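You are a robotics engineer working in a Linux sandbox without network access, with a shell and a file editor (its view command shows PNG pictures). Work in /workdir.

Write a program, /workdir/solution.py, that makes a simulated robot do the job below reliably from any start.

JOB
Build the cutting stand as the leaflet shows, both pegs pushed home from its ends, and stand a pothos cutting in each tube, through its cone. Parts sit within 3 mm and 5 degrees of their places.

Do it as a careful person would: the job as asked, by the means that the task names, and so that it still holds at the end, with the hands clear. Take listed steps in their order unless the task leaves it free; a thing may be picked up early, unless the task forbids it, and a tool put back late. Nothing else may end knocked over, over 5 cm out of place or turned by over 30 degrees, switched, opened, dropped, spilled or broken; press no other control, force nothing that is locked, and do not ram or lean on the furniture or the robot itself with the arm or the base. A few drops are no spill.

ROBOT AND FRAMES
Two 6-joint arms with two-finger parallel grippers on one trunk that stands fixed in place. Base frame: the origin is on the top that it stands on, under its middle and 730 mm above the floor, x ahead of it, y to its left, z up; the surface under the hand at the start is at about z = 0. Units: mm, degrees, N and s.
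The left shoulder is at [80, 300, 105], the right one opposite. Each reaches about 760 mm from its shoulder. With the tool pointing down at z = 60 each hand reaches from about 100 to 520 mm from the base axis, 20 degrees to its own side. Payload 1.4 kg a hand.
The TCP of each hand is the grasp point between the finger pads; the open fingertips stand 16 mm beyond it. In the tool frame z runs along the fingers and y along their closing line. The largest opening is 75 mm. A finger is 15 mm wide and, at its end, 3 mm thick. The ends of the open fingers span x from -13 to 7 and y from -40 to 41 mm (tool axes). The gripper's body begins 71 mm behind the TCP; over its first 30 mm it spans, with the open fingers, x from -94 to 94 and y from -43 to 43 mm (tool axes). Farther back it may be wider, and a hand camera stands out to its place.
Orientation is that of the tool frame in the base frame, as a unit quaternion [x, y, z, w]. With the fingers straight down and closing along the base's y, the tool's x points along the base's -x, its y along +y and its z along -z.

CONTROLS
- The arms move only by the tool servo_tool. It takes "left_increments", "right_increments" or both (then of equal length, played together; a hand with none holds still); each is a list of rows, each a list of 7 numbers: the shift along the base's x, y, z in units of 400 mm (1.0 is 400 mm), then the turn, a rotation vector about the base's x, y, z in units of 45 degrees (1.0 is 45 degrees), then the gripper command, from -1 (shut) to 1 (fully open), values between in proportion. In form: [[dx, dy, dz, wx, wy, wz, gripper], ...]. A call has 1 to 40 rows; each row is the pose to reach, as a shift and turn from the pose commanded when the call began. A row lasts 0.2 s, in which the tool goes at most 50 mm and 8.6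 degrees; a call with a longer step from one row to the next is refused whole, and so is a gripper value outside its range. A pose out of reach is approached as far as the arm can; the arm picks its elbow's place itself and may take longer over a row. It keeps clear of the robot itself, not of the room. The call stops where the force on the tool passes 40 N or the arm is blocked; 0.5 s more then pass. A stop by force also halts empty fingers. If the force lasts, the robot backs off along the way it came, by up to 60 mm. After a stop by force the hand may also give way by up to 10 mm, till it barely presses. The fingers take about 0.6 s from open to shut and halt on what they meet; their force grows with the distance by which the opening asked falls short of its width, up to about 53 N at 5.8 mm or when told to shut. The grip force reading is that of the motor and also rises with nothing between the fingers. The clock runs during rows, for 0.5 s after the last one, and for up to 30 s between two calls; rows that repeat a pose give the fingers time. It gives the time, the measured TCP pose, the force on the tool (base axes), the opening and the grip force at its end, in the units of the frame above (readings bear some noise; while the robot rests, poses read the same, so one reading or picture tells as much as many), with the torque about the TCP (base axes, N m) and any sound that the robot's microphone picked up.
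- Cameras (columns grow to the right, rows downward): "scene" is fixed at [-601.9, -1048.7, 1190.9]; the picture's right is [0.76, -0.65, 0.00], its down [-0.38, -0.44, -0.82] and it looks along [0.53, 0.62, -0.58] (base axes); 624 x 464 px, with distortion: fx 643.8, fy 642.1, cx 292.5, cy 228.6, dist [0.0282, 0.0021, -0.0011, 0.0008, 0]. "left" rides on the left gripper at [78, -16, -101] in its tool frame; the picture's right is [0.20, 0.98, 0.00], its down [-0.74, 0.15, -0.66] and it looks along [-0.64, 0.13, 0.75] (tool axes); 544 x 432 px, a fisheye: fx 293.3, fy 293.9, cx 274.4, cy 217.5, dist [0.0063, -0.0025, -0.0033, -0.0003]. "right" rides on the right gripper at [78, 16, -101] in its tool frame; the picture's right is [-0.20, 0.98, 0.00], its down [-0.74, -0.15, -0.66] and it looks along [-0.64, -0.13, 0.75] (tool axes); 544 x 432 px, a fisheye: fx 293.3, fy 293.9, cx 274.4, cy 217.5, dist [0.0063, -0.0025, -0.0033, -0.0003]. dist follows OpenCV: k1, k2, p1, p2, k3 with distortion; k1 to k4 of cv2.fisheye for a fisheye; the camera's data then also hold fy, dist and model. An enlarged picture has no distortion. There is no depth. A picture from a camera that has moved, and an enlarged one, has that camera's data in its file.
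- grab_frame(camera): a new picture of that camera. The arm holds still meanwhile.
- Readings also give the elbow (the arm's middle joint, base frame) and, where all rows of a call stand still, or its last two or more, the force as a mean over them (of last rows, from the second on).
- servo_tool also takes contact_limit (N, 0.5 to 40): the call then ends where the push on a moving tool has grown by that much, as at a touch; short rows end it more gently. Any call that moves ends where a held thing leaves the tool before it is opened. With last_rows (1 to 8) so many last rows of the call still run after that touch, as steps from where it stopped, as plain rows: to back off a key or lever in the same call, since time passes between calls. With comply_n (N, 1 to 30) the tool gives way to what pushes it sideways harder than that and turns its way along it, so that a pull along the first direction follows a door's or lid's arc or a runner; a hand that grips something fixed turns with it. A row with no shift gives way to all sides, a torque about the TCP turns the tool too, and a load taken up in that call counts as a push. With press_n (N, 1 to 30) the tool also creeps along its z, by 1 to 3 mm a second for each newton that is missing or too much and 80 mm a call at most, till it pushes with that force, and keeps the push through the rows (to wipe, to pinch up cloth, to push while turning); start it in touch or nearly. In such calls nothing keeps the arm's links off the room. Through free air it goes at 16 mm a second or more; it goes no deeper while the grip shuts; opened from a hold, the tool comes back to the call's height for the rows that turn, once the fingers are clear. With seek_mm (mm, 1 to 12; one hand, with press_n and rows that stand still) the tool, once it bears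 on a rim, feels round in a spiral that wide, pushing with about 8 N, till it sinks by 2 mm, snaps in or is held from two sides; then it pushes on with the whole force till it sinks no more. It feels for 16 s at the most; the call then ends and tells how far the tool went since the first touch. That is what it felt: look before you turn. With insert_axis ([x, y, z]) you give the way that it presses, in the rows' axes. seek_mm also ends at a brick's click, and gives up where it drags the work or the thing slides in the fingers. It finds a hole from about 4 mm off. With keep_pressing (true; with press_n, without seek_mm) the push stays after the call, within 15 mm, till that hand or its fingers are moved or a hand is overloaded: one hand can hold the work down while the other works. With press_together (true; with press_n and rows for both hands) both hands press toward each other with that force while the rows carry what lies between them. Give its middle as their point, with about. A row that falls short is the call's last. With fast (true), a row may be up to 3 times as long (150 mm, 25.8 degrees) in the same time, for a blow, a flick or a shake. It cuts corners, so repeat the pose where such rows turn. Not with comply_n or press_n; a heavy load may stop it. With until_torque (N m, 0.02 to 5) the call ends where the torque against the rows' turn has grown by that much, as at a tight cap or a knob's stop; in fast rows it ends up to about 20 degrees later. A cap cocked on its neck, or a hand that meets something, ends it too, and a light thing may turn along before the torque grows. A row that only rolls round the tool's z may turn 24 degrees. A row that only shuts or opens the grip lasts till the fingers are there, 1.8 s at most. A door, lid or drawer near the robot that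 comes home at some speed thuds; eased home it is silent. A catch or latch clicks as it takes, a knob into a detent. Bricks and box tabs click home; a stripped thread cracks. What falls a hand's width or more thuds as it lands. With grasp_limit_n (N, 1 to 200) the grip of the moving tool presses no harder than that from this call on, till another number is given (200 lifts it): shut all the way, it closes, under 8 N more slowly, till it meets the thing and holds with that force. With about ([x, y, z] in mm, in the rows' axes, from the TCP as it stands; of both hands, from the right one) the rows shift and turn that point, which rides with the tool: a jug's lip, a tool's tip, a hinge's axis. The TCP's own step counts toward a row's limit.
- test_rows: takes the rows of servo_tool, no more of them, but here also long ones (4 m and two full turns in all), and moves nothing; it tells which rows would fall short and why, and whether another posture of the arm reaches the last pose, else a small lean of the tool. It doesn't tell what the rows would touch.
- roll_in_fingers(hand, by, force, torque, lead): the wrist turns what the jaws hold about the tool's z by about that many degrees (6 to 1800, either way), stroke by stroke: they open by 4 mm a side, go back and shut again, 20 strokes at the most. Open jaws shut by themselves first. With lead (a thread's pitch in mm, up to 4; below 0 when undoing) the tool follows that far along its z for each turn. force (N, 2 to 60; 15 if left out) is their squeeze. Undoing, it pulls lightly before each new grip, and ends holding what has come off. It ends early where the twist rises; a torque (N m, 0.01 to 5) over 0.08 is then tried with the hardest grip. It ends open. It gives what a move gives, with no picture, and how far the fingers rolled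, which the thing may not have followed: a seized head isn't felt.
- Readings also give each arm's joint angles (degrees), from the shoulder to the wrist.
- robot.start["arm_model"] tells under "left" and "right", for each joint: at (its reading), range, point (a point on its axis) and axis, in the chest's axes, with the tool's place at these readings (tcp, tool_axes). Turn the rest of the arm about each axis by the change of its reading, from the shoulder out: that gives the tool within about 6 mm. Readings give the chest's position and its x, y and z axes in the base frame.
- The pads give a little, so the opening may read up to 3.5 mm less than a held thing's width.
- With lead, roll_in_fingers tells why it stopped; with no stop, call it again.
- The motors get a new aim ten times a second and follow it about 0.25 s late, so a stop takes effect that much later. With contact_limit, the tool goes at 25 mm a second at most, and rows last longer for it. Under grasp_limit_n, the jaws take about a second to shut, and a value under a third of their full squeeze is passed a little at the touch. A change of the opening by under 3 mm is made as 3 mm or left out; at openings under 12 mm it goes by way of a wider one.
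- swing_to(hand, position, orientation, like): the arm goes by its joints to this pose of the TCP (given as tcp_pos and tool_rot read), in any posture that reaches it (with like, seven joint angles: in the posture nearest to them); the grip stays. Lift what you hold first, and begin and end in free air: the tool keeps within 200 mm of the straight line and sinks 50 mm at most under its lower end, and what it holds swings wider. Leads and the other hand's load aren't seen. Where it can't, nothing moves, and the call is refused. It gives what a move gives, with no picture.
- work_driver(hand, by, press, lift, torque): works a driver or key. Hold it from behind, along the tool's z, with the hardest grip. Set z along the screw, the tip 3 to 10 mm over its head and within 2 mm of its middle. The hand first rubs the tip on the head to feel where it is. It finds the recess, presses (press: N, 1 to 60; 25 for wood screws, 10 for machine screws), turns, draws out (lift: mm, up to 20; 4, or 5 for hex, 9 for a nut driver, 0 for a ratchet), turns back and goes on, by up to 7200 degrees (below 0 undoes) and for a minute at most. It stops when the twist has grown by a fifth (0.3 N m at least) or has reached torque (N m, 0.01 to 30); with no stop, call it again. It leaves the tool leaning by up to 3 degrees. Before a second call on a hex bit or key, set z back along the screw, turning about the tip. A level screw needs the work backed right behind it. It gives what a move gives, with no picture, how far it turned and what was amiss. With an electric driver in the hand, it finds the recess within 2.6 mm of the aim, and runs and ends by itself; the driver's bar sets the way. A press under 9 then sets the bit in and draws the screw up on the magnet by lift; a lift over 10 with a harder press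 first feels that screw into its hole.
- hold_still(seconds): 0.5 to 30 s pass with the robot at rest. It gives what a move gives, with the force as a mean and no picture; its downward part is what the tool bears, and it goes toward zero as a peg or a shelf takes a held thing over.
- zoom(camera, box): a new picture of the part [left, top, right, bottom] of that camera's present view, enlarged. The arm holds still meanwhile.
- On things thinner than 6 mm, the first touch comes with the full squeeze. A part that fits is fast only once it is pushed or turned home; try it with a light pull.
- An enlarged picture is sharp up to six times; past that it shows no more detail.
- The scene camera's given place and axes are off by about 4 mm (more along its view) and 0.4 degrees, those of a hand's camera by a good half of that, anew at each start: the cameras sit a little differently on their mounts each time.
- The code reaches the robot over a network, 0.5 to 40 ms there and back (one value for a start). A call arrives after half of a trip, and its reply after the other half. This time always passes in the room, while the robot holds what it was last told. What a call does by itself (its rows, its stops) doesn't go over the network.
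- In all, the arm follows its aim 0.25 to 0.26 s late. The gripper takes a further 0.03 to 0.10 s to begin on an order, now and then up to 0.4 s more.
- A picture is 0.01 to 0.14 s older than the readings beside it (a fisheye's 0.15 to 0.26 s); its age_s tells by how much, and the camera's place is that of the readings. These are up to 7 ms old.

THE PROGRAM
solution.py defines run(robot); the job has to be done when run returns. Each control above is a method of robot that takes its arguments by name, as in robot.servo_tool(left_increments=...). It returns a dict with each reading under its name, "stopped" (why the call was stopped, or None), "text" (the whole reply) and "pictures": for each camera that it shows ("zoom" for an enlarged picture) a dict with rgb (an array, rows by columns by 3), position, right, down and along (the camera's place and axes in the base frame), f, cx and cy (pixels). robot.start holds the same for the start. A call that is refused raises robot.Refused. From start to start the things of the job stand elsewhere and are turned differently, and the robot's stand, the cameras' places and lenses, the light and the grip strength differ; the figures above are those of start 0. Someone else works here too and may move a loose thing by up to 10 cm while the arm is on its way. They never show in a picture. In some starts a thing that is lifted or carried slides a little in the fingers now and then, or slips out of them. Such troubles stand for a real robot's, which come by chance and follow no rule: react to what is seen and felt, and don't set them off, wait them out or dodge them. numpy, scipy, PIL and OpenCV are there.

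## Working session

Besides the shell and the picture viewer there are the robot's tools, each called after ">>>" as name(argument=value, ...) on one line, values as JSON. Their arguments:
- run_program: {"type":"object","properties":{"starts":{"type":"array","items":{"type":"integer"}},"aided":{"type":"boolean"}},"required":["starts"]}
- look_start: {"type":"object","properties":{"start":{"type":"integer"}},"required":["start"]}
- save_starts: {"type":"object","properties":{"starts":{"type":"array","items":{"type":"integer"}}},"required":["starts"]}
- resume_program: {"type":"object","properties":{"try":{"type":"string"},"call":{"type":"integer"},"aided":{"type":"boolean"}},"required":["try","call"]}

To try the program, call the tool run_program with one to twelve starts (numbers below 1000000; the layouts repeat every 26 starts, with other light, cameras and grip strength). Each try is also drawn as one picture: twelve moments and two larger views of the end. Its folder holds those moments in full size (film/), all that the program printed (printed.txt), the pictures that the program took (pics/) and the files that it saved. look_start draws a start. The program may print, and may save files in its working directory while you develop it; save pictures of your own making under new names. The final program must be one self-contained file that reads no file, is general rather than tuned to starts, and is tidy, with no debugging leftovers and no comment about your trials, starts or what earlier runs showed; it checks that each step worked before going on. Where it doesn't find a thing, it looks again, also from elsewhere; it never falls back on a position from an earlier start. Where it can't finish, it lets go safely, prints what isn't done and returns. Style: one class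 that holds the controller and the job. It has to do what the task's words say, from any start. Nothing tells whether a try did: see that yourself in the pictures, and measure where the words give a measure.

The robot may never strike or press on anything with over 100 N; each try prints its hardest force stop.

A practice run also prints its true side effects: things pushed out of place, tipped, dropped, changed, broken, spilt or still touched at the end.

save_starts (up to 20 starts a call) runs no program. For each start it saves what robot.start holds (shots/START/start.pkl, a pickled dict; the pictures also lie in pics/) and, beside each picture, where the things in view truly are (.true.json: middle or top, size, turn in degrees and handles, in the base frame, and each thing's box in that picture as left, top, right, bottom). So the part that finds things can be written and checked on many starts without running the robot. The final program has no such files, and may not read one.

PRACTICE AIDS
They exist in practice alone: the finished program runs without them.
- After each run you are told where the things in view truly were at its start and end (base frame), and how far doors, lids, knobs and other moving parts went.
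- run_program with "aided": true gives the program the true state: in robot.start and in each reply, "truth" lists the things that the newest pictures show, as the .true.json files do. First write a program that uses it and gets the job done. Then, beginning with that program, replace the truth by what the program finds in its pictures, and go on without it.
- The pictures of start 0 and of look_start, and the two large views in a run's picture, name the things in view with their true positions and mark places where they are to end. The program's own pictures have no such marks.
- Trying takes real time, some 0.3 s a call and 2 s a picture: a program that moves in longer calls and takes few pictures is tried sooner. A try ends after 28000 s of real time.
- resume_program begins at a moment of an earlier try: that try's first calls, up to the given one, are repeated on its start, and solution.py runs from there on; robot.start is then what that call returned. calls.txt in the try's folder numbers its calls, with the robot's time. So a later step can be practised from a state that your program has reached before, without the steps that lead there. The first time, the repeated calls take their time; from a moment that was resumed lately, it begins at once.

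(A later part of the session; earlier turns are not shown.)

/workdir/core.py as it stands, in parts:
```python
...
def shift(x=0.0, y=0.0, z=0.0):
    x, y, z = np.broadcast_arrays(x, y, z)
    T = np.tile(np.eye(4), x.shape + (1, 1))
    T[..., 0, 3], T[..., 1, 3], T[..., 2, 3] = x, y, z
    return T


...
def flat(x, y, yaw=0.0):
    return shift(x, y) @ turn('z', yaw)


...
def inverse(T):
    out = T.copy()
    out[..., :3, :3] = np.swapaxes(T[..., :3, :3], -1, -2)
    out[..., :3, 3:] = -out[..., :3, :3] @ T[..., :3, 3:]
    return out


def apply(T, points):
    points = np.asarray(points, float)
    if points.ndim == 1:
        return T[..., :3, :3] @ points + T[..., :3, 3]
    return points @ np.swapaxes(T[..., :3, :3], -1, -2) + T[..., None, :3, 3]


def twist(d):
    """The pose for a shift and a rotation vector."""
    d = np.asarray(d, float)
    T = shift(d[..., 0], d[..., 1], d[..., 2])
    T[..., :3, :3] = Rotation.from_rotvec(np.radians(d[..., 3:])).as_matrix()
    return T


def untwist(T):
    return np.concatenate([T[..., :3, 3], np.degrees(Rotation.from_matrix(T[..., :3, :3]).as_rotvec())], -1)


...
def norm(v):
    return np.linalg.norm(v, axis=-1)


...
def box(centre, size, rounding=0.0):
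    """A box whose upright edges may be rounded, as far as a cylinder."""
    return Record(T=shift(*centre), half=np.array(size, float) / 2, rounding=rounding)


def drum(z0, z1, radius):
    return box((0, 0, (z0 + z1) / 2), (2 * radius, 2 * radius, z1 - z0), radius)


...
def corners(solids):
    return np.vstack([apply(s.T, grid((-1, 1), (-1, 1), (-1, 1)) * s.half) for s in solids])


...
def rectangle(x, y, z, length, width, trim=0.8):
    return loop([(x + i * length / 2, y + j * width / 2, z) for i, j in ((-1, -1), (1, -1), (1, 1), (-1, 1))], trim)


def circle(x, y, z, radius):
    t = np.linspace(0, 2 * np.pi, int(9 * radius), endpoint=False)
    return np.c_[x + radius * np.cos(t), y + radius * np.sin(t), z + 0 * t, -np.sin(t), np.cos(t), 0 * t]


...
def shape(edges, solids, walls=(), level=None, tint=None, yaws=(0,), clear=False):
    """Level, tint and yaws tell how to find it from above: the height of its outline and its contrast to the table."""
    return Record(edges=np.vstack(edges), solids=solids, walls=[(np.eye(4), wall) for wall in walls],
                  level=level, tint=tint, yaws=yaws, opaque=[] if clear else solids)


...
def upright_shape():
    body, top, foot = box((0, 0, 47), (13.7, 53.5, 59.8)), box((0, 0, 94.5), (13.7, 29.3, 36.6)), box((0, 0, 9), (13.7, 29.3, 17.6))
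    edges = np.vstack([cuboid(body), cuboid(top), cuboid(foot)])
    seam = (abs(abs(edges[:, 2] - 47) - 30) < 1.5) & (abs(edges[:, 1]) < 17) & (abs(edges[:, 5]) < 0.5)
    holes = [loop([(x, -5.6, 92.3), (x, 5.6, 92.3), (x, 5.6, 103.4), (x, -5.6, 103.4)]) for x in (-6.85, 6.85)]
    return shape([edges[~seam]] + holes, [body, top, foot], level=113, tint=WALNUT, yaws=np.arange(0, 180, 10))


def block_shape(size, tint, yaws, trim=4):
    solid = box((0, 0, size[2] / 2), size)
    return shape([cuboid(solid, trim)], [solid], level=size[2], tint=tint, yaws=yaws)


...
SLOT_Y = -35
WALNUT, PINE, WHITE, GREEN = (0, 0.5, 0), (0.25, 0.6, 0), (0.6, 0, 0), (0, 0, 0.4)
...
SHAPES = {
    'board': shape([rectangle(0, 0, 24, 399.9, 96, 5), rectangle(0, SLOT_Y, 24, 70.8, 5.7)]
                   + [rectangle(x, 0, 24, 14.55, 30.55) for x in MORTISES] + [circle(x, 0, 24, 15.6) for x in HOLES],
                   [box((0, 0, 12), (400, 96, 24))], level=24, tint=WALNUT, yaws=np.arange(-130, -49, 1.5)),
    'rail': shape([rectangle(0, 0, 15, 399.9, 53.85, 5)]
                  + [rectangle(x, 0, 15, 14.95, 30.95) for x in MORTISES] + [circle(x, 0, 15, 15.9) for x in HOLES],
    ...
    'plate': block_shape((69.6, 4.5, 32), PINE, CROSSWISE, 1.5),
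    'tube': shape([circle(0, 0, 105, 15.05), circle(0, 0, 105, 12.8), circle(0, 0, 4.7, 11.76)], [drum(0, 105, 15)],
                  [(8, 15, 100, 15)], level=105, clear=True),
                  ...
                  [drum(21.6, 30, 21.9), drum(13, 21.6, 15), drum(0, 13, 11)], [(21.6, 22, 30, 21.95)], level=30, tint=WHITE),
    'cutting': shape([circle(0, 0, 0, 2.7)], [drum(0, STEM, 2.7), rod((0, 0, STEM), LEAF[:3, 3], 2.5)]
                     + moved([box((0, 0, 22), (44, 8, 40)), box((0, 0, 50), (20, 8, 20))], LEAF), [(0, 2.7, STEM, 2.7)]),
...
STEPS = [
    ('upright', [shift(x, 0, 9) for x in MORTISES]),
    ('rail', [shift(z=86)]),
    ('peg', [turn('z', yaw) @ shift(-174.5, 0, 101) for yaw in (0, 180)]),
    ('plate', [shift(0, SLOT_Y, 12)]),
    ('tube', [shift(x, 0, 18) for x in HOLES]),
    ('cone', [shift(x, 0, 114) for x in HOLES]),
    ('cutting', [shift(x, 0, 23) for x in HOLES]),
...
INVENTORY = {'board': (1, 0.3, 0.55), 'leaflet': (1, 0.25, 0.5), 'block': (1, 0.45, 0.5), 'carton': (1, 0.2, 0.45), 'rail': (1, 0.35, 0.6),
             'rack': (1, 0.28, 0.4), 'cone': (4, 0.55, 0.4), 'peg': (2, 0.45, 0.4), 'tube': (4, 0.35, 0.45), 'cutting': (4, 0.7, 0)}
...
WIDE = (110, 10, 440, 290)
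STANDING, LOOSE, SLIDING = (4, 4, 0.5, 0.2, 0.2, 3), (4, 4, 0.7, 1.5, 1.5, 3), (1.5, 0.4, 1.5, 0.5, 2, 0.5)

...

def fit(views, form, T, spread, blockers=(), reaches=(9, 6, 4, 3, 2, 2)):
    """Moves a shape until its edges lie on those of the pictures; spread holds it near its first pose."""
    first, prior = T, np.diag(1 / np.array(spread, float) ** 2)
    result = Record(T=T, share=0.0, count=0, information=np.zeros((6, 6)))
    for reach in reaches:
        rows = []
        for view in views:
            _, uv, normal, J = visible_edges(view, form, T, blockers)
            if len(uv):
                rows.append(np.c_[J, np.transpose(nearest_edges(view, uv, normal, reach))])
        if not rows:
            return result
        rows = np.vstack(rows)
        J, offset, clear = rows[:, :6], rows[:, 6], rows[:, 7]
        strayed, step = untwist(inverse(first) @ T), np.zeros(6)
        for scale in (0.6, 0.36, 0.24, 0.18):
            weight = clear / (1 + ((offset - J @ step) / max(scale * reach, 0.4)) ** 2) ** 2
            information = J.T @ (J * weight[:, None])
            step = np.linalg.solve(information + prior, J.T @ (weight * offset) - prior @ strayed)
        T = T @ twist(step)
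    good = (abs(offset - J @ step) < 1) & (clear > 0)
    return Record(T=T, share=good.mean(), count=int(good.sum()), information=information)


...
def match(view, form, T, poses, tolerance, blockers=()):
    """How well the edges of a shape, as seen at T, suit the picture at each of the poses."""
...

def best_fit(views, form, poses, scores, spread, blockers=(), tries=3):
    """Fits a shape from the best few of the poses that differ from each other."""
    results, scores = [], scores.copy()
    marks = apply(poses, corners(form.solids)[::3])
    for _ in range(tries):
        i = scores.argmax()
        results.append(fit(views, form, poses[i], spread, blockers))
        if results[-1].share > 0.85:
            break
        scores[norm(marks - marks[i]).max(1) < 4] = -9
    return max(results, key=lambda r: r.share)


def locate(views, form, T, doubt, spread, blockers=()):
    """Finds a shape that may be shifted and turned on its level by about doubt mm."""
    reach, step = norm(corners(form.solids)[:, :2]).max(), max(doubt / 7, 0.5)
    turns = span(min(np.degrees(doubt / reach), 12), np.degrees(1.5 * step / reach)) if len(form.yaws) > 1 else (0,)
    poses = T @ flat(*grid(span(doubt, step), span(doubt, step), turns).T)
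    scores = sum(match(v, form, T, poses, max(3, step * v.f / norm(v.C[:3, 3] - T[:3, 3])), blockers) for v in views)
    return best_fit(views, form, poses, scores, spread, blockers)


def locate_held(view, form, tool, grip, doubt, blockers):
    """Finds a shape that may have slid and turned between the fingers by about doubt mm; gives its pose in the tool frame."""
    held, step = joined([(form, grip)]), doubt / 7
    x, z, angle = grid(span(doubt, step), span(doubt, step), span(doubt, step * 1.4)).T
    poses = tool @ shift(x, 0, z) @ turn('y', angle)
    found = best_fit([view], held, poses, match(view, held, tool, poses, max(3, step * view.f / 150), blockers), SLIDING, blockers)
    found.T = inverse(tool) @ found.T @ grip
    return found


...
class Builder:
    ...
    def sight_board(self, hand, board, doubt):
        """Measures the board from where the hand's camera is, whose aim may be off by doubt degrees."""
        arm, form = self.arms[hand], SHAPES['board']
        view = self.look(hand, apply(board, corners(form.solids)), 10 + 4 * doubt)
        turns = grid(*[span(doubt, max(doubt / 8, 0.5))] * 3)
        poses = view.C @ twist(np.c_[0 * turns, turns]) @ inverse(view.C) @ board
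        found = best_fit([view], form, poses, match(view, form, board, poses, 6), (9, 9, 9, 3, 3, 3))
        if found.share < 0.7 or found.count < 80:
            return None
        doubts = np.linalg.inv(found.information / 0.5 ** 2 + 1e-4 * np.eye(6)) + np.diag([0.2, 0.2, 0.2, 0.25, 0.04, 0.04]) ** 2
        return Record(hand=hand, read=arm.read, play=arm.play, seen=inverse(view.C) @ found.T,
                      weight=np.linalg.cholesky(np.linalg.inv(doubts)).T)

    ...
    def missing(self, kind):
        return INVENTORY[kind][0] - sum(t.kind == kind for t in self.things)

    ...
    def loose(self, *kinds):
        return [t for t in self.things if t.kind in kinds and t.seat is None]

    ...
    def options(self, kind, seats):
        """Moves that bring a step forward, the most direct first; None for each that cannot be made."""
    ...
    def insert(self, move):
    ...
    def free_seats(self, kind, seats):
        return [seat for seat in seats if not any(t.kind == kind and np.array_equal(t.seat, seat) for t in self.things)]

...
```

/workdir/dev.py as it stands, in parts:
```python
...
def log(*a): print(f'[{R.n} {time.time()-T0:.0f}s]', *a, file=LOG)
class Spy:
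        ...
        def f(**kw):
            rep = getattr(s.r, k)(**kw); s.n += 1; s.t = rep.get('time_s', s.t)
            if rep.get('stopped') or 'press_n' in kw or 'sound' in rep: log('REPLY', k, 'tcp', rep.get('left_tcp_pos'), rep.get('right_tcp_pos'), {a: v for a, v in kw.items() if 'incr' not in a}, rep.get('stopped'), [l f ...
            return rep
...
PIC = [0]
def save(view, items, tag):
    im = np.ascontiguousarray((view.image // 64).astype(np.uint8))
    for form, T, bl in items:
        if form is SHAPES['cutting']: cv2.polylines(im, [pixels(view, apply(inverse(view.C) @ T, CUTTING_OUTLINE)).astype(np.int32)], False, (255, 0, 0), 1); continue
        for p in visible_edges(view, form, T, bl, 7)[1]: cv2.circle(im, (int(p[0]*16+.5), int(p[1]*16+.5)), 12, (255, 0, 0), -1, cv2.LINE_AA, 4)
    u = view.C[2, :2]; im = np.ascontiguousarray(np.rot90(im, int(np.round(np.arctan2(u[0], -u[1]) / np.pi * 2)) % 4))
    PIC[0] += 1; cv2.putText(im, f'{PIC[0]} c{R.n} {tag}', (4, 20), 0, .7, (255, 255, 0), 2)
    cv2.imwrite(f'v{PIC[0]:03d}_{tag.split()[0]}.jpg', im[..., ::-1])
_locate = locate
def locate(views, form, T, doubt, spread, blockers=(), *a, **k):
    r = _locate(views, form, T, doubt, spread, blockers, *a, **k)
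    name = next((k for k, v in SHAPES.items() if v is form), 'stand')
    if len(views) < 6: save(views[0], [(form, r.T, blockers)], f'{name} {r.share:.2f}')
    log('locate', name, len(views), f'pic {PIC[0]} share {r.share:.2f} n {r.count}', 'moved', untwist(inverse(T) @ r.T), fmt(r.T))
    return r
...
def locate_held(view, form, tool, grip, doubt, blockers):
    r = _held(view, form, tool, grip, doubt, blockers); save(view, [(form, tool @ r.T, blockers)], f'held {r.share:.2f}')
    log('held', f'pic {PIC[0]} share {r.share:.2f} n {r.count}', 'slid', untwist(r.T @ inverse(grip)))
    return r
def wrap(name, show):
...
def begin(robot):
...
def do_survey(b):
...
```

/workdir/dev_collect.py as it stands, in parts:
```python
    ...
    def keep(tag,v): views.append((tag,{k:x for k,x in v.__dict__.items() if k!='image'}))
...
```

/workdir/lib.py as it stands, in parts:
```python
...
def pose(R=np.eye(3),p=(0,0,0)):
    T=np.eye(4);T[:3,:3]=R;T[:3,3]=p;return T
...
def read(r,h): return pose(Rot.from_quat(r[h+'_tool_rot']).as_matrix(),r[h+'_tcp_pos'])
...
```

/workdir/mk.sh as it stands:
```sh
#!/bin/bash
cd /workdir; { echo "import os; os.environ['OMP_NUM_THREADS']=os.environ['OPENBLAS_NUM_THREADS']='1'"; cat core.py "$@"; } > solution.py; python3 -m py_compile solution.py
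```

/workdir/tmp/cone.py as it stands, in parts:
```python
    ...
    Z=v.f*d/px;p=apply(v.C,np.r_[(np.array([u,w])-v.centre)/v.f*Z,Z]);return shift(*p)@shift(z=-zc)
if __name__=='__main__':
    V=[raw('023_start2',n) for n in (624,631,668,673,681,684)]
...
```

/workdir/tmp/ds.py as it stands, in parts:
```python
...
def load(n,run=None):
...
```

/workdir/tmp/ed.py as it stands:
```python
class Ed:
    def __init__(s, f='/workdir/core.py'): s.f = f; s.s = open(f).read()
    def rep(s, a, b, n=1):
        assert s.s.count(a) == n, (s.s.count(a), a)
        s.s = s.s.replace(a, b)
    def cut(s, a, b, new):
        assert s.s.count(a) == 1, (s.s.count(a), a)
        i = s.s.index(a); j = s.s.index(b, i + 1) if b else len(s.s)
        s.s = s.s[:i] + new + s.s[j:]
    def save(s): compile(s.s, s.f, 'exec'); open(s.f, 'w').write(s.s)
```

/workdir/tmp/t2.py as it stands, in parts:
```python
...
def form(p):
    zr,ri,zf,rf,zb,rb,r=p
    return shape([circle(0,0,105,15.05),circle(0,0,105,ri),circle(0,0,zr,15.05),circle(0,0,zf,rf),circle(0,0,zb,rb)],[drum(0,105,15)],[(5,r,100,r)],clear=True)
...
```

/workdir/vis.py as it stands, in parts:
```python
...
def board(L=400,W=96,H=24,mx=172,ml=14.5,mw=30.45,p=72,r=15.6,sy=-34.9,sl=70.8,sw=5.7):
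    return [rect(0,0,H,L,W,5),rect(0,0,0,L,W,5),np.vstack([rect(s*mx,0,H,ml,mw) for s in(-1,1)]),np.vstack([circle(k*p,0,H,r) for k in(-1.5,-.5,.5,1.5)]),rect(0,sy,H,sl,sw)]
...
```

View /workdir/tmp/o.png

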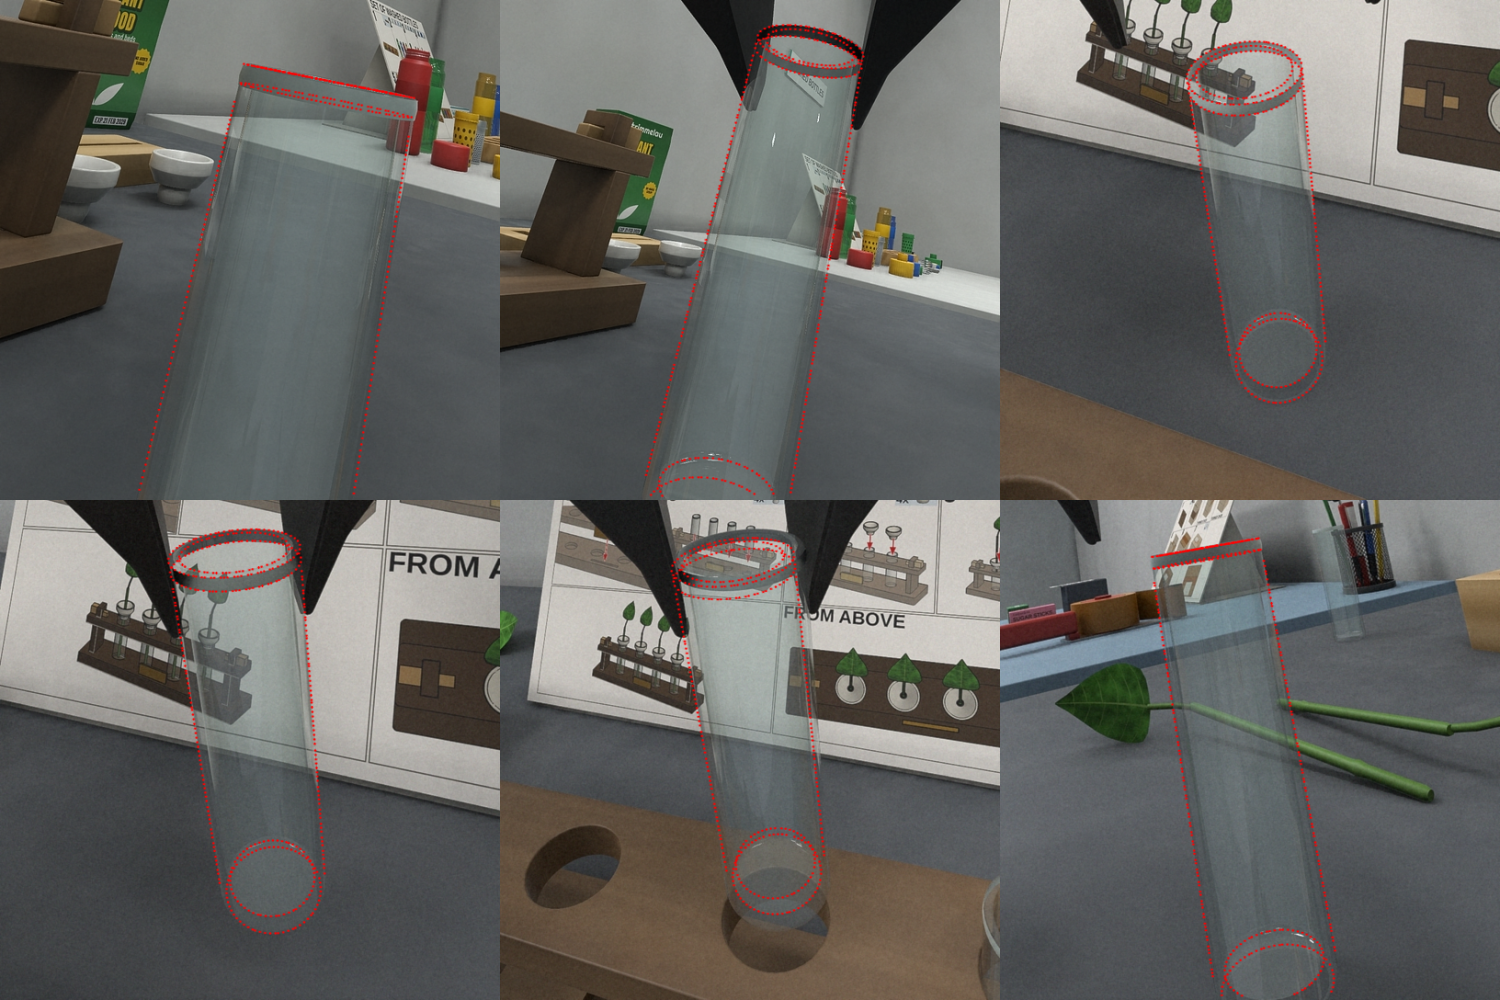

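```bash
cd /workdir
cat > tmp/e1.py <<'EOF'
import sys; sys.path.insert(0,'/workdir/tmp')
from ed import Ed
e=Ed()
e.rep("""box((0, 0, 47), (13.7, 53.5, 59.8)), box((0, 0, 94.5), (13.7, 29.3, 36.6)), box((0, 0, 9), (13.7, 29.3, 17.6))""",
      """box((0, 0, 46), (13.7, 53.5, 61.7)), box((0, 0, 94.5), (13.7, 29.3, 36.6)), box((0, 0, 8), (13.7, 29.3, 15.6))""")
e.rep("abs(abs(edges[:, 2] - 47) - 30) < 1.5","abs(abs(edges[:, 2] - 46) - 31) < 1.5")
e.rep("""def block_shape(""","""def cone_shape():
    edges = [circle(0, 0, z, radius) for z, radius in ((0.2, 9.7), (12, 15.6), (21, 22), (29.5, 22), (30, 19))]
    solids = [drum(21.1, 29.5, 21.7), drum(16.5, 21.1, 18.7), drum(12.1, 16.5, 15.6), drum(4, 12.1, 11), drum(0, 4, 9.6)]
    return shape(edges, solids, [(0, 9.7, 5, 11.4), (5, 11.4, 12, 11.4), (12, 15.6, 21, 22), (21, 22, 28.5, 22)], level=30, tint=WHITE)


def block_shape(""")
e.cut("    'tube': shape([circle(0, 0, 105, 15.05)","    'cutting': shape(","""    'tube': shape([circle(0, 0, z, radius) for z, radius in ((105, 15.05), (105, 12.7), (101.8, 15.05), (5, 12), (0.8, 13.6))],
                  [drum(0, 105, 15)], [(5, 15, 100, 15)], level=105, clear=True),
    'cone': cone_shape(),
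""")
e.rep("[rectangle(0, 0, 15, 399.9, 53.85, 5)]","[rectangle(0, 0, z, 399.9, 53.85, 5) for z in (15, 0.1)]")
e.rep("shift(0, SLOT_Y, 12)]","shift(0, SLOT_Y, 14)]")
e.rep("shift(x, 0, 114)","shift(x, 0, 111)")
e.rep('''def fit(views, form, T, spread, blockers=(), reaches=(9, 6, 4, 3, 2, 2)):
    """Moves a shape until its edges lie on those of the pictures; spread holds it near its first pose."""
    first, prior = T, np.diag(1 / np.array(spread, float) ** 2)
''','''def fit(views, form, T, expected, spread, blockers=(), reaches=(9, 6, 4, 3, 2, 2)):
    """Moves a shape from T until its edges lie on those of the pictures; spread holds it near the expected pose."""
''')
e.rep("""        strayed, step = untwist(inverse(first) @ T), np.zeros(6)
""","""        strayed, step = untwist(inverse(expected) @ T), np.zeros(6)
        prior = np.diag(max(1, len(rows) / 12) / np.array(spread, float) ** 2)
""")
e.cut("def best_fit(","def locate(",'''def best_fit(views, form, expected, poses, scores, spread, blockers=()):
    """Fits a shape from the expected pose and from the best few others, one of which has to suit clearly better to be taken."""
    best, scores = fit(views, form, expected, expected, spread, blockers), scores.copy()
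    marks, bar = corners(form.solids)[::3], best.share + 0.06
    scores[norm(apply(poses, marks) - apply(best.T, marks)).max(1) < 2] = -9
    for _ in range(3):
        if best.share > 0.85:
            break
        T = poses[scores.argmax()]
        found = fit(views, form, T, T @ twist(untwist(inverse(T) @ expected).clip(np.negative(spread), spread)), spread, blockers)
        if found.share > bar:
            best, bar = found, found.share
        scores[norm(apply(poses, marks) - apply(T, marks)).max(1) < 4] = -9
    return best


''')
e.rep("return best_fit(views, form, poses, scores, spread, blockers)","return best_fit(views, form, T, poses, scores, spread, blockers)")
e.rep("found = best_fit([view], held, poses,","found = best_fit([view], held, tool, poses,")
e.rep("found = best_fit([view], form, poses, match(view, form, board, poses, 6), (9, 9, 9, 3, 3, 3))","found = best_fit([view], form, board, poses, match(view, form, board, poses, 6), (40, 40, 40, 15, 15, 15))")
e.rep("(4, 4, 0.5, 0.2, 0.2, 3), (4, 4, 0.7, 1.5, 1.5, 3), (1.5, 0.4, 1.5, 0.5, 2, 0.5)","(5, 5, 1, 0.5, 0.5, 5), (5, 5, 1.2, 2, 2, 5), (2, 0.6, 2, 0.7, 2.5, 0.7)")
e.save()
s=open('/workdir/dev.py').read()
s=s.replace("_locate = locate\n","""def keep(tag, views, *args):
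    V = [Record(**{**v.__dict__, 'image': cv2.imencode('.jpg', (v.image // 64).astype(np.uint8), [1, 97])[1]}) for v in views]
    pickle.dump((tag, R.n, V, args), open(f'k{PIC[0]:03d}.pkl', 'wb'))
_locate = locate
""")
s=s.replace("""    if len(views) < 6: save(views[0], [(form, r.T, blockers)], f'{name} {r.share:.2f}')""","""    if len(views) < 6: save(views[0], [(form, r.T, blockers)], f'{name} {r.share:.2f}'); keep('locate', views, form if name == 'stand' else name, T, doubt, spread, blockers, r.T)""")
s=s.replace("""f'held {r.share:.2f}')\n""","""f'held {r.share:.2f}')\n    keep('held', [view], next(k for k, v in SHAPES.items() if v is form), tool, grip, doubt, blockers, r.T)\n""")
open('/workdir/dev.py','w').write(s)
EOF
python3 tmp/e1.py; cat dev_s.py dev_x.py; cat > dev_s.py <<'EOF'
def run(robot):
    b = begin(robot)
    try:
        do_survey(b)
        print('missing', [k for k in INVENTORY if b.missing(k)])
    except Exception: log(traceback.format_exc()); print('crash', traceback.format_exc().splitlines()[-1])
EOF
./mk.sh dev.py dev_s.py; grep -h "locate" runs/023_start{2,4}/log.txt | head -50 | cut -c1-120
```

```text
def run(robot):
    b = begin(robot)
    try: do_survey(b)
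    except Exception: log(traceback.format_exc()); print('crash')
def run(robot):
    b = begin(robot)
    try:
        kind, seats = next((k, s) for k, s in STEPS if b.free_seats(k, s))
        m = next(filter(None, b.options(kind, b.free_seats(kind, seats)))); h = m.hand; hover = ENTRIES[kind].depth + 12
        assert b.take(m)
        feel = b.feel_in; N = [0]
        def trial(m, err):
            err = b.rng.uniform(-1.5, 1.5, 2); r = feel(m, err); N[0] += 1; log('RESULT', r, err); return r and N[0] >= 10
        b.feel_in = trial
        for _ in range(3):
            if b.insert(m): break
        b.let_go(h, m.part.opening, m.way_out)
        P = apply(b.board.T @ STEPS[0][1][1], grid((-20, 20), (-30, 30), (5, 110)))
        for v in b.close_views(h, P, 2, [], steep=12): save(v, [], 'side')
    except Exception: log(traceback.format_exc()); print('crash')
[7 9s] locate board 3 pic 1 share 1.00 n 466 moved [-0.7  0.  -1.3 -0.2  0.2 -0.5] (373.0,-62.3,-1.3 yaw -90.0 tilt 0.3)
[7 11s] locate board 3 pic 2 share 0.72 n 399 moved [-0.7  0.2 -1.3 -0.1  0.1 -0.6] (373.2,9.7,-1.3 yaw -90.1 tilt 0.1)
[7 12s] locate board 3 pic 3 share 0.62 n 384 moved [-0.7  0.3 -1.4 -0.1  0.  -0.6] (373.3,81.7,-1.4 yaw -90.1 tilt 0.1)
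[7 13s] locate board 3 pic 4 share 0.26 n 102 moved [-1.1  1.6 -0.3  0.  -0.   0.8] (506.6,286.0,-0.3 yaw -90.2 tilt 0.0
[11 20s] locate board 6 pic 4 share 1.00 n 1120 moved [-0.7  0.  -1.4 -0.2  0.2 -0.5] (373.0,-62.3,-1.4 yaw -90.0 tilt 0
[11 23s] locate board 6 pic 4 share 0.71 n 866 moved [-0.7  0.1 -1.3 -0.1  0.1  0.9] (373.1,9.7,-1.3 yaw -90.1 tilt 0.1)
[11 26s] locate board 6 pic 4 share 0.71 n 692 moved [-0.7 -0.1 -1.5 -0.1  0.  -0.6] (372.9,-134.3,-1.5 yaw -90.1 tilt 0
[11 29s] locate board 6 pic 4 share 0.60 n 764 moved [-0.7  0.3 -1.5 -0.1  0.   0.9] (373.3,81.7,-1.5 yaw -90.1 tilt 0.1
[179 218s] locate leaflet 6 pic 4 share 0.86 n 1023 moved [-2.   3.1  0.6 -0.3 -0.1 -0.6] (544.2,-49.1,0.6 yaw -93.6 til
[179 224s] locate block 6 pic 4 share 0.85 n 550 moved [-1.8  1.3  1.  -0.2 -0.  -0.8] (494.3,278.8,1.0 yaw -90.8 tilt 0
[179 229s] locate carton 6 pic 4 share 0.65 n 370 moved [ 1.2 -4.2 -0.1  0.  -0.   1.2] (684.6,-635.2,-0.1 yaw -102.8 ti
[179 244s] locate rail 6 pic 4 share 0.98 n 802 moved [ 1.2 -1.1  0.   0.   0.  -0.1] (251.9,-64.2,0.0 yaw -88.6 tilt 0.
[179 253s] locate rack 6 pic 4 share 0.63 n 343 moved [-0.4  0.8 -0.3  0.  -0.  -0.5] (493.8,-406.6,-0.3 yaw -90.5 tilt 
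[179 260s] locate cone 6 pic 4 share 0.69 n 175 moved [-1.2  0.5  0.4 -0.   0.  -0. ] (478.8,-253.5,0.4 yaw -0.0 tilt 0.
[179 262s] locate cone 6 pic 4 share 0.65 n 191 moved [ 0.8 -0.9 -0.1 -0.   0.   0. ] (416.8,-354.9,-0.1 yaw 0.0 tilt 0.
[179 264s] locate cone 6 pic 4 share 0.66 n 144 moved [-0.  -1.8  0.1 -0.  -0.  -0. ] (648.0,-345.8,0.1 yaw 0.0 tilt 0.0
[179 265s] locate cone 6 pic 4 share 0.69 n 187 moved [ 0.4  1.4  0.1  0.  -0.  -0. ] (416.4,-454.6,0.1 yaw -0.0 tilt 0.
[179 278s] locate peg 6 pic 4 share 0.85 n 114 moved [ 0.2 -0.2 -0.1 -0.  -0.   2.5] (414.2,402.2,-0.1 yaw 82.5 tilt 0.0
[179 281s] locate peg 6 pic 4 share 0.63 n 99 moved [ 1.5 -0.2  0.2  0.   0.   4. ] (205.0,-432.8,0.2 yaw 144.0 tilt 0.0
[179 290s] locate tube 6 pic 4 share 0.78 n 233 moved [-0.5  0.8  0.2 -0.  -0.1 -0. ] (477.5,-31.2,0.2 yaw 0.0 tilt 0.1)
[179 292s] locate tube 6 pic 4 share 0.34 n 100 moved [3.8 0.3 0.  0.  0.  0. ] (627.8,-659.7,0.0 yaw 0.0 tilt 0.0)
[179 294s] locate tube 6 pic 4 share 0.77 n 201 moved [0.2 0.2 0.1 0.  0.  0. ] (170.2,-111.8,0.1 yaw 0.0 tilt 0.0)
[179 296s] locate tube 6 pic 4 share 0.69 n 208 moved [ 1.2 -0.1 -0.2  0.  -0.1  0. ] (453.2,527.9,-0.2 yaw 0.0 tilt 0.1
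[179 299s] locate tube 6 pic 4 share 0.73 n 209 moved [-0.4  1.5  0.2  0.  -0.1 -0. ] (197.6,173.5,0.2 yaw -0.0 tilt 0.1
[186 361s] locate upright 1 pic 5 share 0.88 n 232 moved [ 0.7 -2.   0.1 -0.9  0.1 -0. ] (491.9,-392.3,6.8 yaw -90.5 til
[198 390s] locate stand 1 pic 8 share 1.00 n 316 moved [ 0.2  0.6  0.4 -0.2 -0.  -0. ] (368.5,-73.7,0.4 yaw -90.6 tilt 0
[211 429s] locate stand 1 pic 9 share 0.96 n 279 moved [ 0.2 -0.8 -0.1 -0.1  0.  -0.3] (367.7,-73.9,0.3 yaw -90.9 tilt 0
[212 430s] locate upright 1 pic 10 share 0.91 n 302 moved [-0.2 -0.  -0.7 -0.3  0.3 -0.1] (363.7,-245.7,9.9 yaw -90.6 ti
[217 435s] locate upright 1 pic 11 share 0.92 n 244 moved [ 0.5 -0.8  0.7  0.3 -0.   0.1] (493.6,-332.1,7.4 yaw -90.4 ti
[229 463s] locate stand 1 pic 14 share 0.92 n 404 moved [-0.5 -0.1 -0.2  0.   0.2 -0. ] (367.7,-73.4,0.2 yaw -90.9 tilt 
[242 509s] locate stand 1 pic 15 share 0.97 n 333 moved [ 0.2 -0.1  0.  -0.  -0.   0.1] (367.5,-73.5,0.2 yaw -90.8 tilt 
[243 510s] locate upright 1 pic 16 share 0.95 n 255 moved [-0.9 -2.9 -0.3 -1.  -0.  -0.1] (367.6,99.1,9.4 yaw -90.8 tilt
[248 518s] locate rail 1 pic 17 share 1.00 n 348 moved [-0.8 -0.4  0.  -0.   0.2 -0.1] (251.5,-63.5,0.1 yaw -88.6 tilt 0
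[259 536s] locate stand 1 pic 20 share 0.91 n 235 moved [ 0.1 -0.4 -0.1  0.1 -0.1 -0.2] (367.1,-73.7,0.1 yaw -91.0 tilt 
[276 587s] locate stand 1 pic 23 share 0.97 n 148 moved [-0.5 -0.3  0.1  0.   0.1  0.2] (366.8,-73.1,0.2 yaw -90.8 tilt 
[277 588s] locate rail 1 pic 24 share 0.91 n 318 moved [ 0.3 -1.3 -0.8 -0.2 -0.1 -0.1] (366.8,-73.3,86.1 yaw 89.2 tilt 0
[282 597s] locate peg 1 pic 25 share 0.66 n 153 moved [-1.4 -1.7 -0.1 -0.1  0.  -0.3] (207.1,-432.3,0.2 yaw 143.7 tilt 0
[296 625s] locate stand 1 pic 28 share 0.86 n 329 moved [ 1.   0.3 -0.   0.2  0.1  0. ] (367.0,-74.1,0.2 yaw -90.8 tilt 
[308 662s] locate stand 1 pic 29 share 0.67 n 328 moved [-0.3  0.4  0.5 -0.3 -0.1 -0.1] (367.4,-73.8,0.6 yaw -90.9 tilt 
[309 663s] locate peg 1 pic 30 share 0.76 n 123 moved [-0.8  0.6 -0.1 -0.3  0.8 -0. ] (365.2,-265.2,102.7 yaw 89.3 tilt 
[313 670s] locate stand 1 pic 31 share 0.93 n 708 moved [-0.3 -0.3 -0.3  0.1 -0.1  0.1] (367.1,-73.5,0.3 yaw -90.8 tilt 
[325 693s] locate stand 1 pic 32 share 0.92 n 687 moved [ 0.5  0.2  0.3  0.   0.2 -0. ] (367.3,-74.0,0.6 yaw -90.8 tilt 
[326 694s] locate peg 1 pic 33 share 0.82 n 146 moved [-1.1 -1.3 -0.9 -2.7  0.8 -0.6] (366.3,-249.9,100.5 yaw 88.5 tilt 
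[332 702s] locate peg 1 pic 34 share 0.65 n 112 moved [ 1.2  1.1 -0.   0.  -0.1 -0.6] (413.3,403.5,-0.1 yaw 81.9 tilt 0.
[343 730s] locate stand 1 pic 37 share 0.92 n 267 moved [ 0.9  0.3 -0.3  0.2 -0.1 -0. ] (367.6,-75.0,0.3 yaw -90.9 tilt 
[355 771s] locate stand 1 pic 38 share 0.91 n 451 moved [ 0.   0.5  0.1  0.  -0.   0.1] (368.1,-75.0,0.4 yaw -90.8 tilt 
[356 772s] locate peg 1 pic 39 share 0.81 n 122 moved [-0.8  0.4  0.3  0.  -0.9  0.4] (370.6,116.3,103.1 yaw -90.4 tilt 
[360 778s] locate stand 1 pic 40 share 0.92 n 720 moved [-0.5  1.   0.1 -0.1 -0.1  0.2] (369.1,-74.5,0.5 yaw -90.6 tilt 
[371 800s] locate stand 1 pic 41 share 0.94 n 746 moved [-0.6 -1.9 -0.6 -0.2 -0.  -0.2] (367.3,-73.8,-0.1 yaw -90.8 tilt
[372 801s] locate peg 1 pic 42 share 0.73 n 138 moved [-2.2  0.2  0.2  2.5  0.  -0.2] (370.5,103.1,100.6 yaw -91.0 tilt 
```

```bash
cd /workdir/tmp; cat > pl.py <<'EOF'
import time,os
os.environ['OMP_NUM_THREADS']='1'
from ds import *
np.set_printoptions(precision=1)
def state(n,first=True):
    F=sorted(glob.glob(f'/workdir/state/{n}_*.pkl'),key=lambda f:float(f[:-4].split('_')[-1])) if '_' not in str(n) else glob.glob(f'/workdir/state/{n}*')
    b=Builder.__new__(Builder);b.__dict__.update(pickle.load(open(F[0],'rb'))[1]);b.measured=lambda t:True;return b
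def desc(b,m):
    if m is None: return 'NONE'
    G=m.grip;T=m.thing.T@m.take_turn@G
    return f"{m.thing.kind}{m.thing.serial} {m.thing.T[:3,3].round()} {m.hand[0]} c{m.cost:.1f} {'' if m.seat is not None else 'RELAY '+str(m.place[:2,3].round())} lean {np.degrees(np.arccos(-G[2,2])):.0f}"
def draw_map(b,name='/workdir/tmp/o.png',k=1):
    im=np.full((800*k,1600*k,3),255,np.uint8)
    def px(P): return np.c_[(800-P[:,1])*k,(760-P[:,0])*k].astype(np.int32)
    for a in b.arms.values(): cv2.circle(im,tuple(px(a.foot[None,:3,3])[0].tolist()),50*k,(0,0,0),1)
    for t in b.things:
        for s in b.solids([t]): cv2.polylines(im,[cv2.convexHull(px(corners([s])))],True,(0,140,0) if t.kind=='cutting' else (0,0,200),1)
        cv2.putText(im,f'{t.kind[:2]}{t.serial}',tuple(px(t.T[None,:3,3])[0].tolist()),0,.5*k,(200,0,0))
    if name: cv2.imwrite(name,im)
    return im
def simulate(n,verbose=False):
    b=state(n);t0=time.time();out=[];worst=0
    for kind,seats in STEPS:
        for it in range(len(seats)+8):
            free=b.free_seats(kind,seats)
            if not free: break
            t1=time.time();m=next(filter(None,b.options(kind,free)),None);worst=max(worst,time.time()-t1)
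            if verbose or not m or m.seat is None: out.append(desc(b,m))
            if not m: return out+[f'STUCK {kind} '+str([(t.serial,t.T[:3,3].round()) for t in b.loose(kind)])],b
            t=m.thing
            if m.seat is None: t.T=flat(*b.rng.normal(size=3)*2)@m.place@m.leave_turn if 0 else shift(*b.rng.normal(size=2)*2)@m.place@m.leave_turn;t.host=None
            else: t.T=b.board.T@m.seat@m.leave_turn;t.seat=m.seat;t.host=b.board
        else: return out+['LOOP '+kind],b
    return out+[f'ok {time.time()-t0:.0f}s worst {worst:.0f}s'],b
if __name__=='__main__':
    for n in sys.argv[1:]:
        if n!='-v': print(n,' | '.join(simulate(n,'-v' in sys.argv)[0]),flush=True)
EOF
(python3 pl.py 1 2 4 7 > p1.txt 2>&1 &) ; python3 pl.py 8 9 10 13; sleep 5; cat p1.txt; python3 -c "
from pl import *
cv2.imwrite('o.png',np.vstack([draw_map(state(n),None)[60:760] for n in (1,13)]))"
```

```text
8 peg15 [ 241. -270.    0.] r c9.9 RELAY [220.  -2.] lean 14 | NONE | STUCK cutting [(21, array([441., 490.,   1.]))]
9 peg14 [ 451. -334.   -0.] r c13.6 RELAY [ 241. -144.] lean 28 | peg15 [498. 472.   0.] l c10.3 RELAY [267. -51.] lean 21 | cutting22 [371. 185.   4.] l c3.4 RELAY [336. 310.] lean 90 | ok 16s worst 2s
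10 peg15 [ 467. -562.    0.] r c4.7 RELAY [ 334. -583.] lean 7 | peg15 [ 334. -583.    0.] r c4.1 RELAY [ 271. -588.] lean 7 | peg15 [ 269. -590.    0.] r c3.9 RELAY [ 314. -598.] lean 7 | peg15 [ 313. -598.    0.] r c3.9 RELAY [ 299. -567.] lean 7 | peg15 [ 300. -568.    0.] r c4.0 RELAY [ 362. -582.] lean 7 | peg15 [ 363. -579.    0.] r c4.2 RELAY [ 323. -579.] lean 7 | peg15 [ 319. -579.    0.] r c4.1 RELAY [ 293. -577.] lean 0 | peg15 [ 291. -576.    0.] r c3.9 RELAY [ 322. -583.] lean 7 | peg15 [ 317. -584.    0.] r c4.1 RELAY [ 363. -597.] lean 7 | LOOP peg
13 NONE | STUCK peg [(14, array([149., 281.,  -0.]))]
1 peg15 [207. 293.  -0.] l c4.4 RELAY [202. 232.] lean 7 | peg15 [200. 232.   0.] l c3.7 RELAY [251. 273.] lean 0 | peg15 [252. 279.   0.] l c3.7 RELAY [232. 381.] lean 0 | peg15 [230. 380.   0.] l c3.7 RELAY [219. 429.] lean 0 | peg15 [217. 431.   0.] l c3.7 RELAY [215. 468.] lean 7 | peg15 [214. 467.   0.] l c3.7 RELAY [242. 387.] lean 0 | peg15 [244. 390.   0.] l c3.7 RELAY [237. 401.] lean 0 | peg15 [237. 399.   0.] l c3.7 RELAY [232. 466.] lean 7 | peg15 [230. 467.   0.] l c3.6 RELAY [223. 461.] lean 7 | LOOP peg
2 NONE | STUCK cutting [(21, array([556., 440.,  14.])), (23, array([690., 423.,   2.]))]
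4 NONE | STUCK cutting [(21, array([486.,  63.,   0.]))]
```

View /workdir/tmp/o.png

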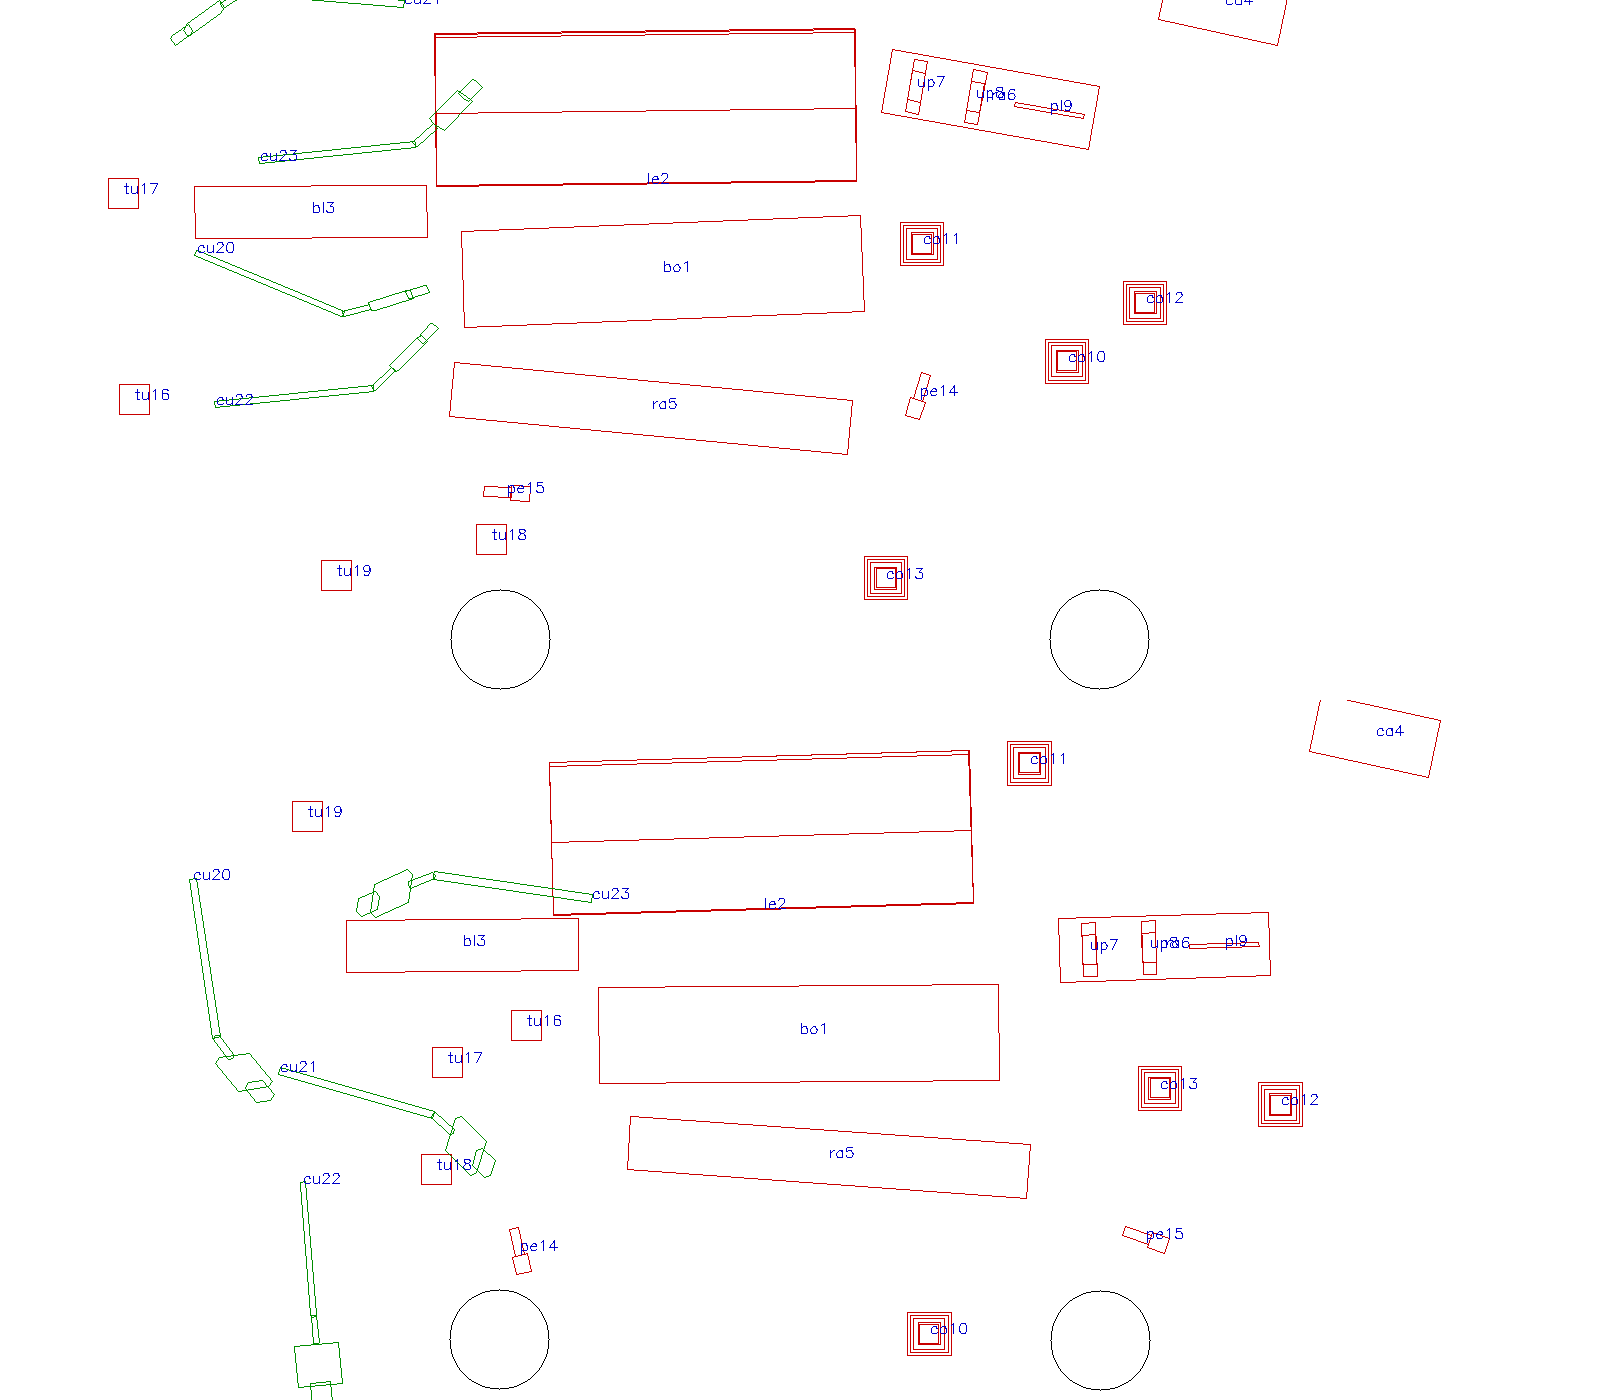

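```bash
cd /workdir
./mk.sh dev.py dev_s.py; cat tmp/p1.txt | tail -1
```

```text
4 NONE | STUCK cutting [(21, array([486.,  63.,   0.]))]
```

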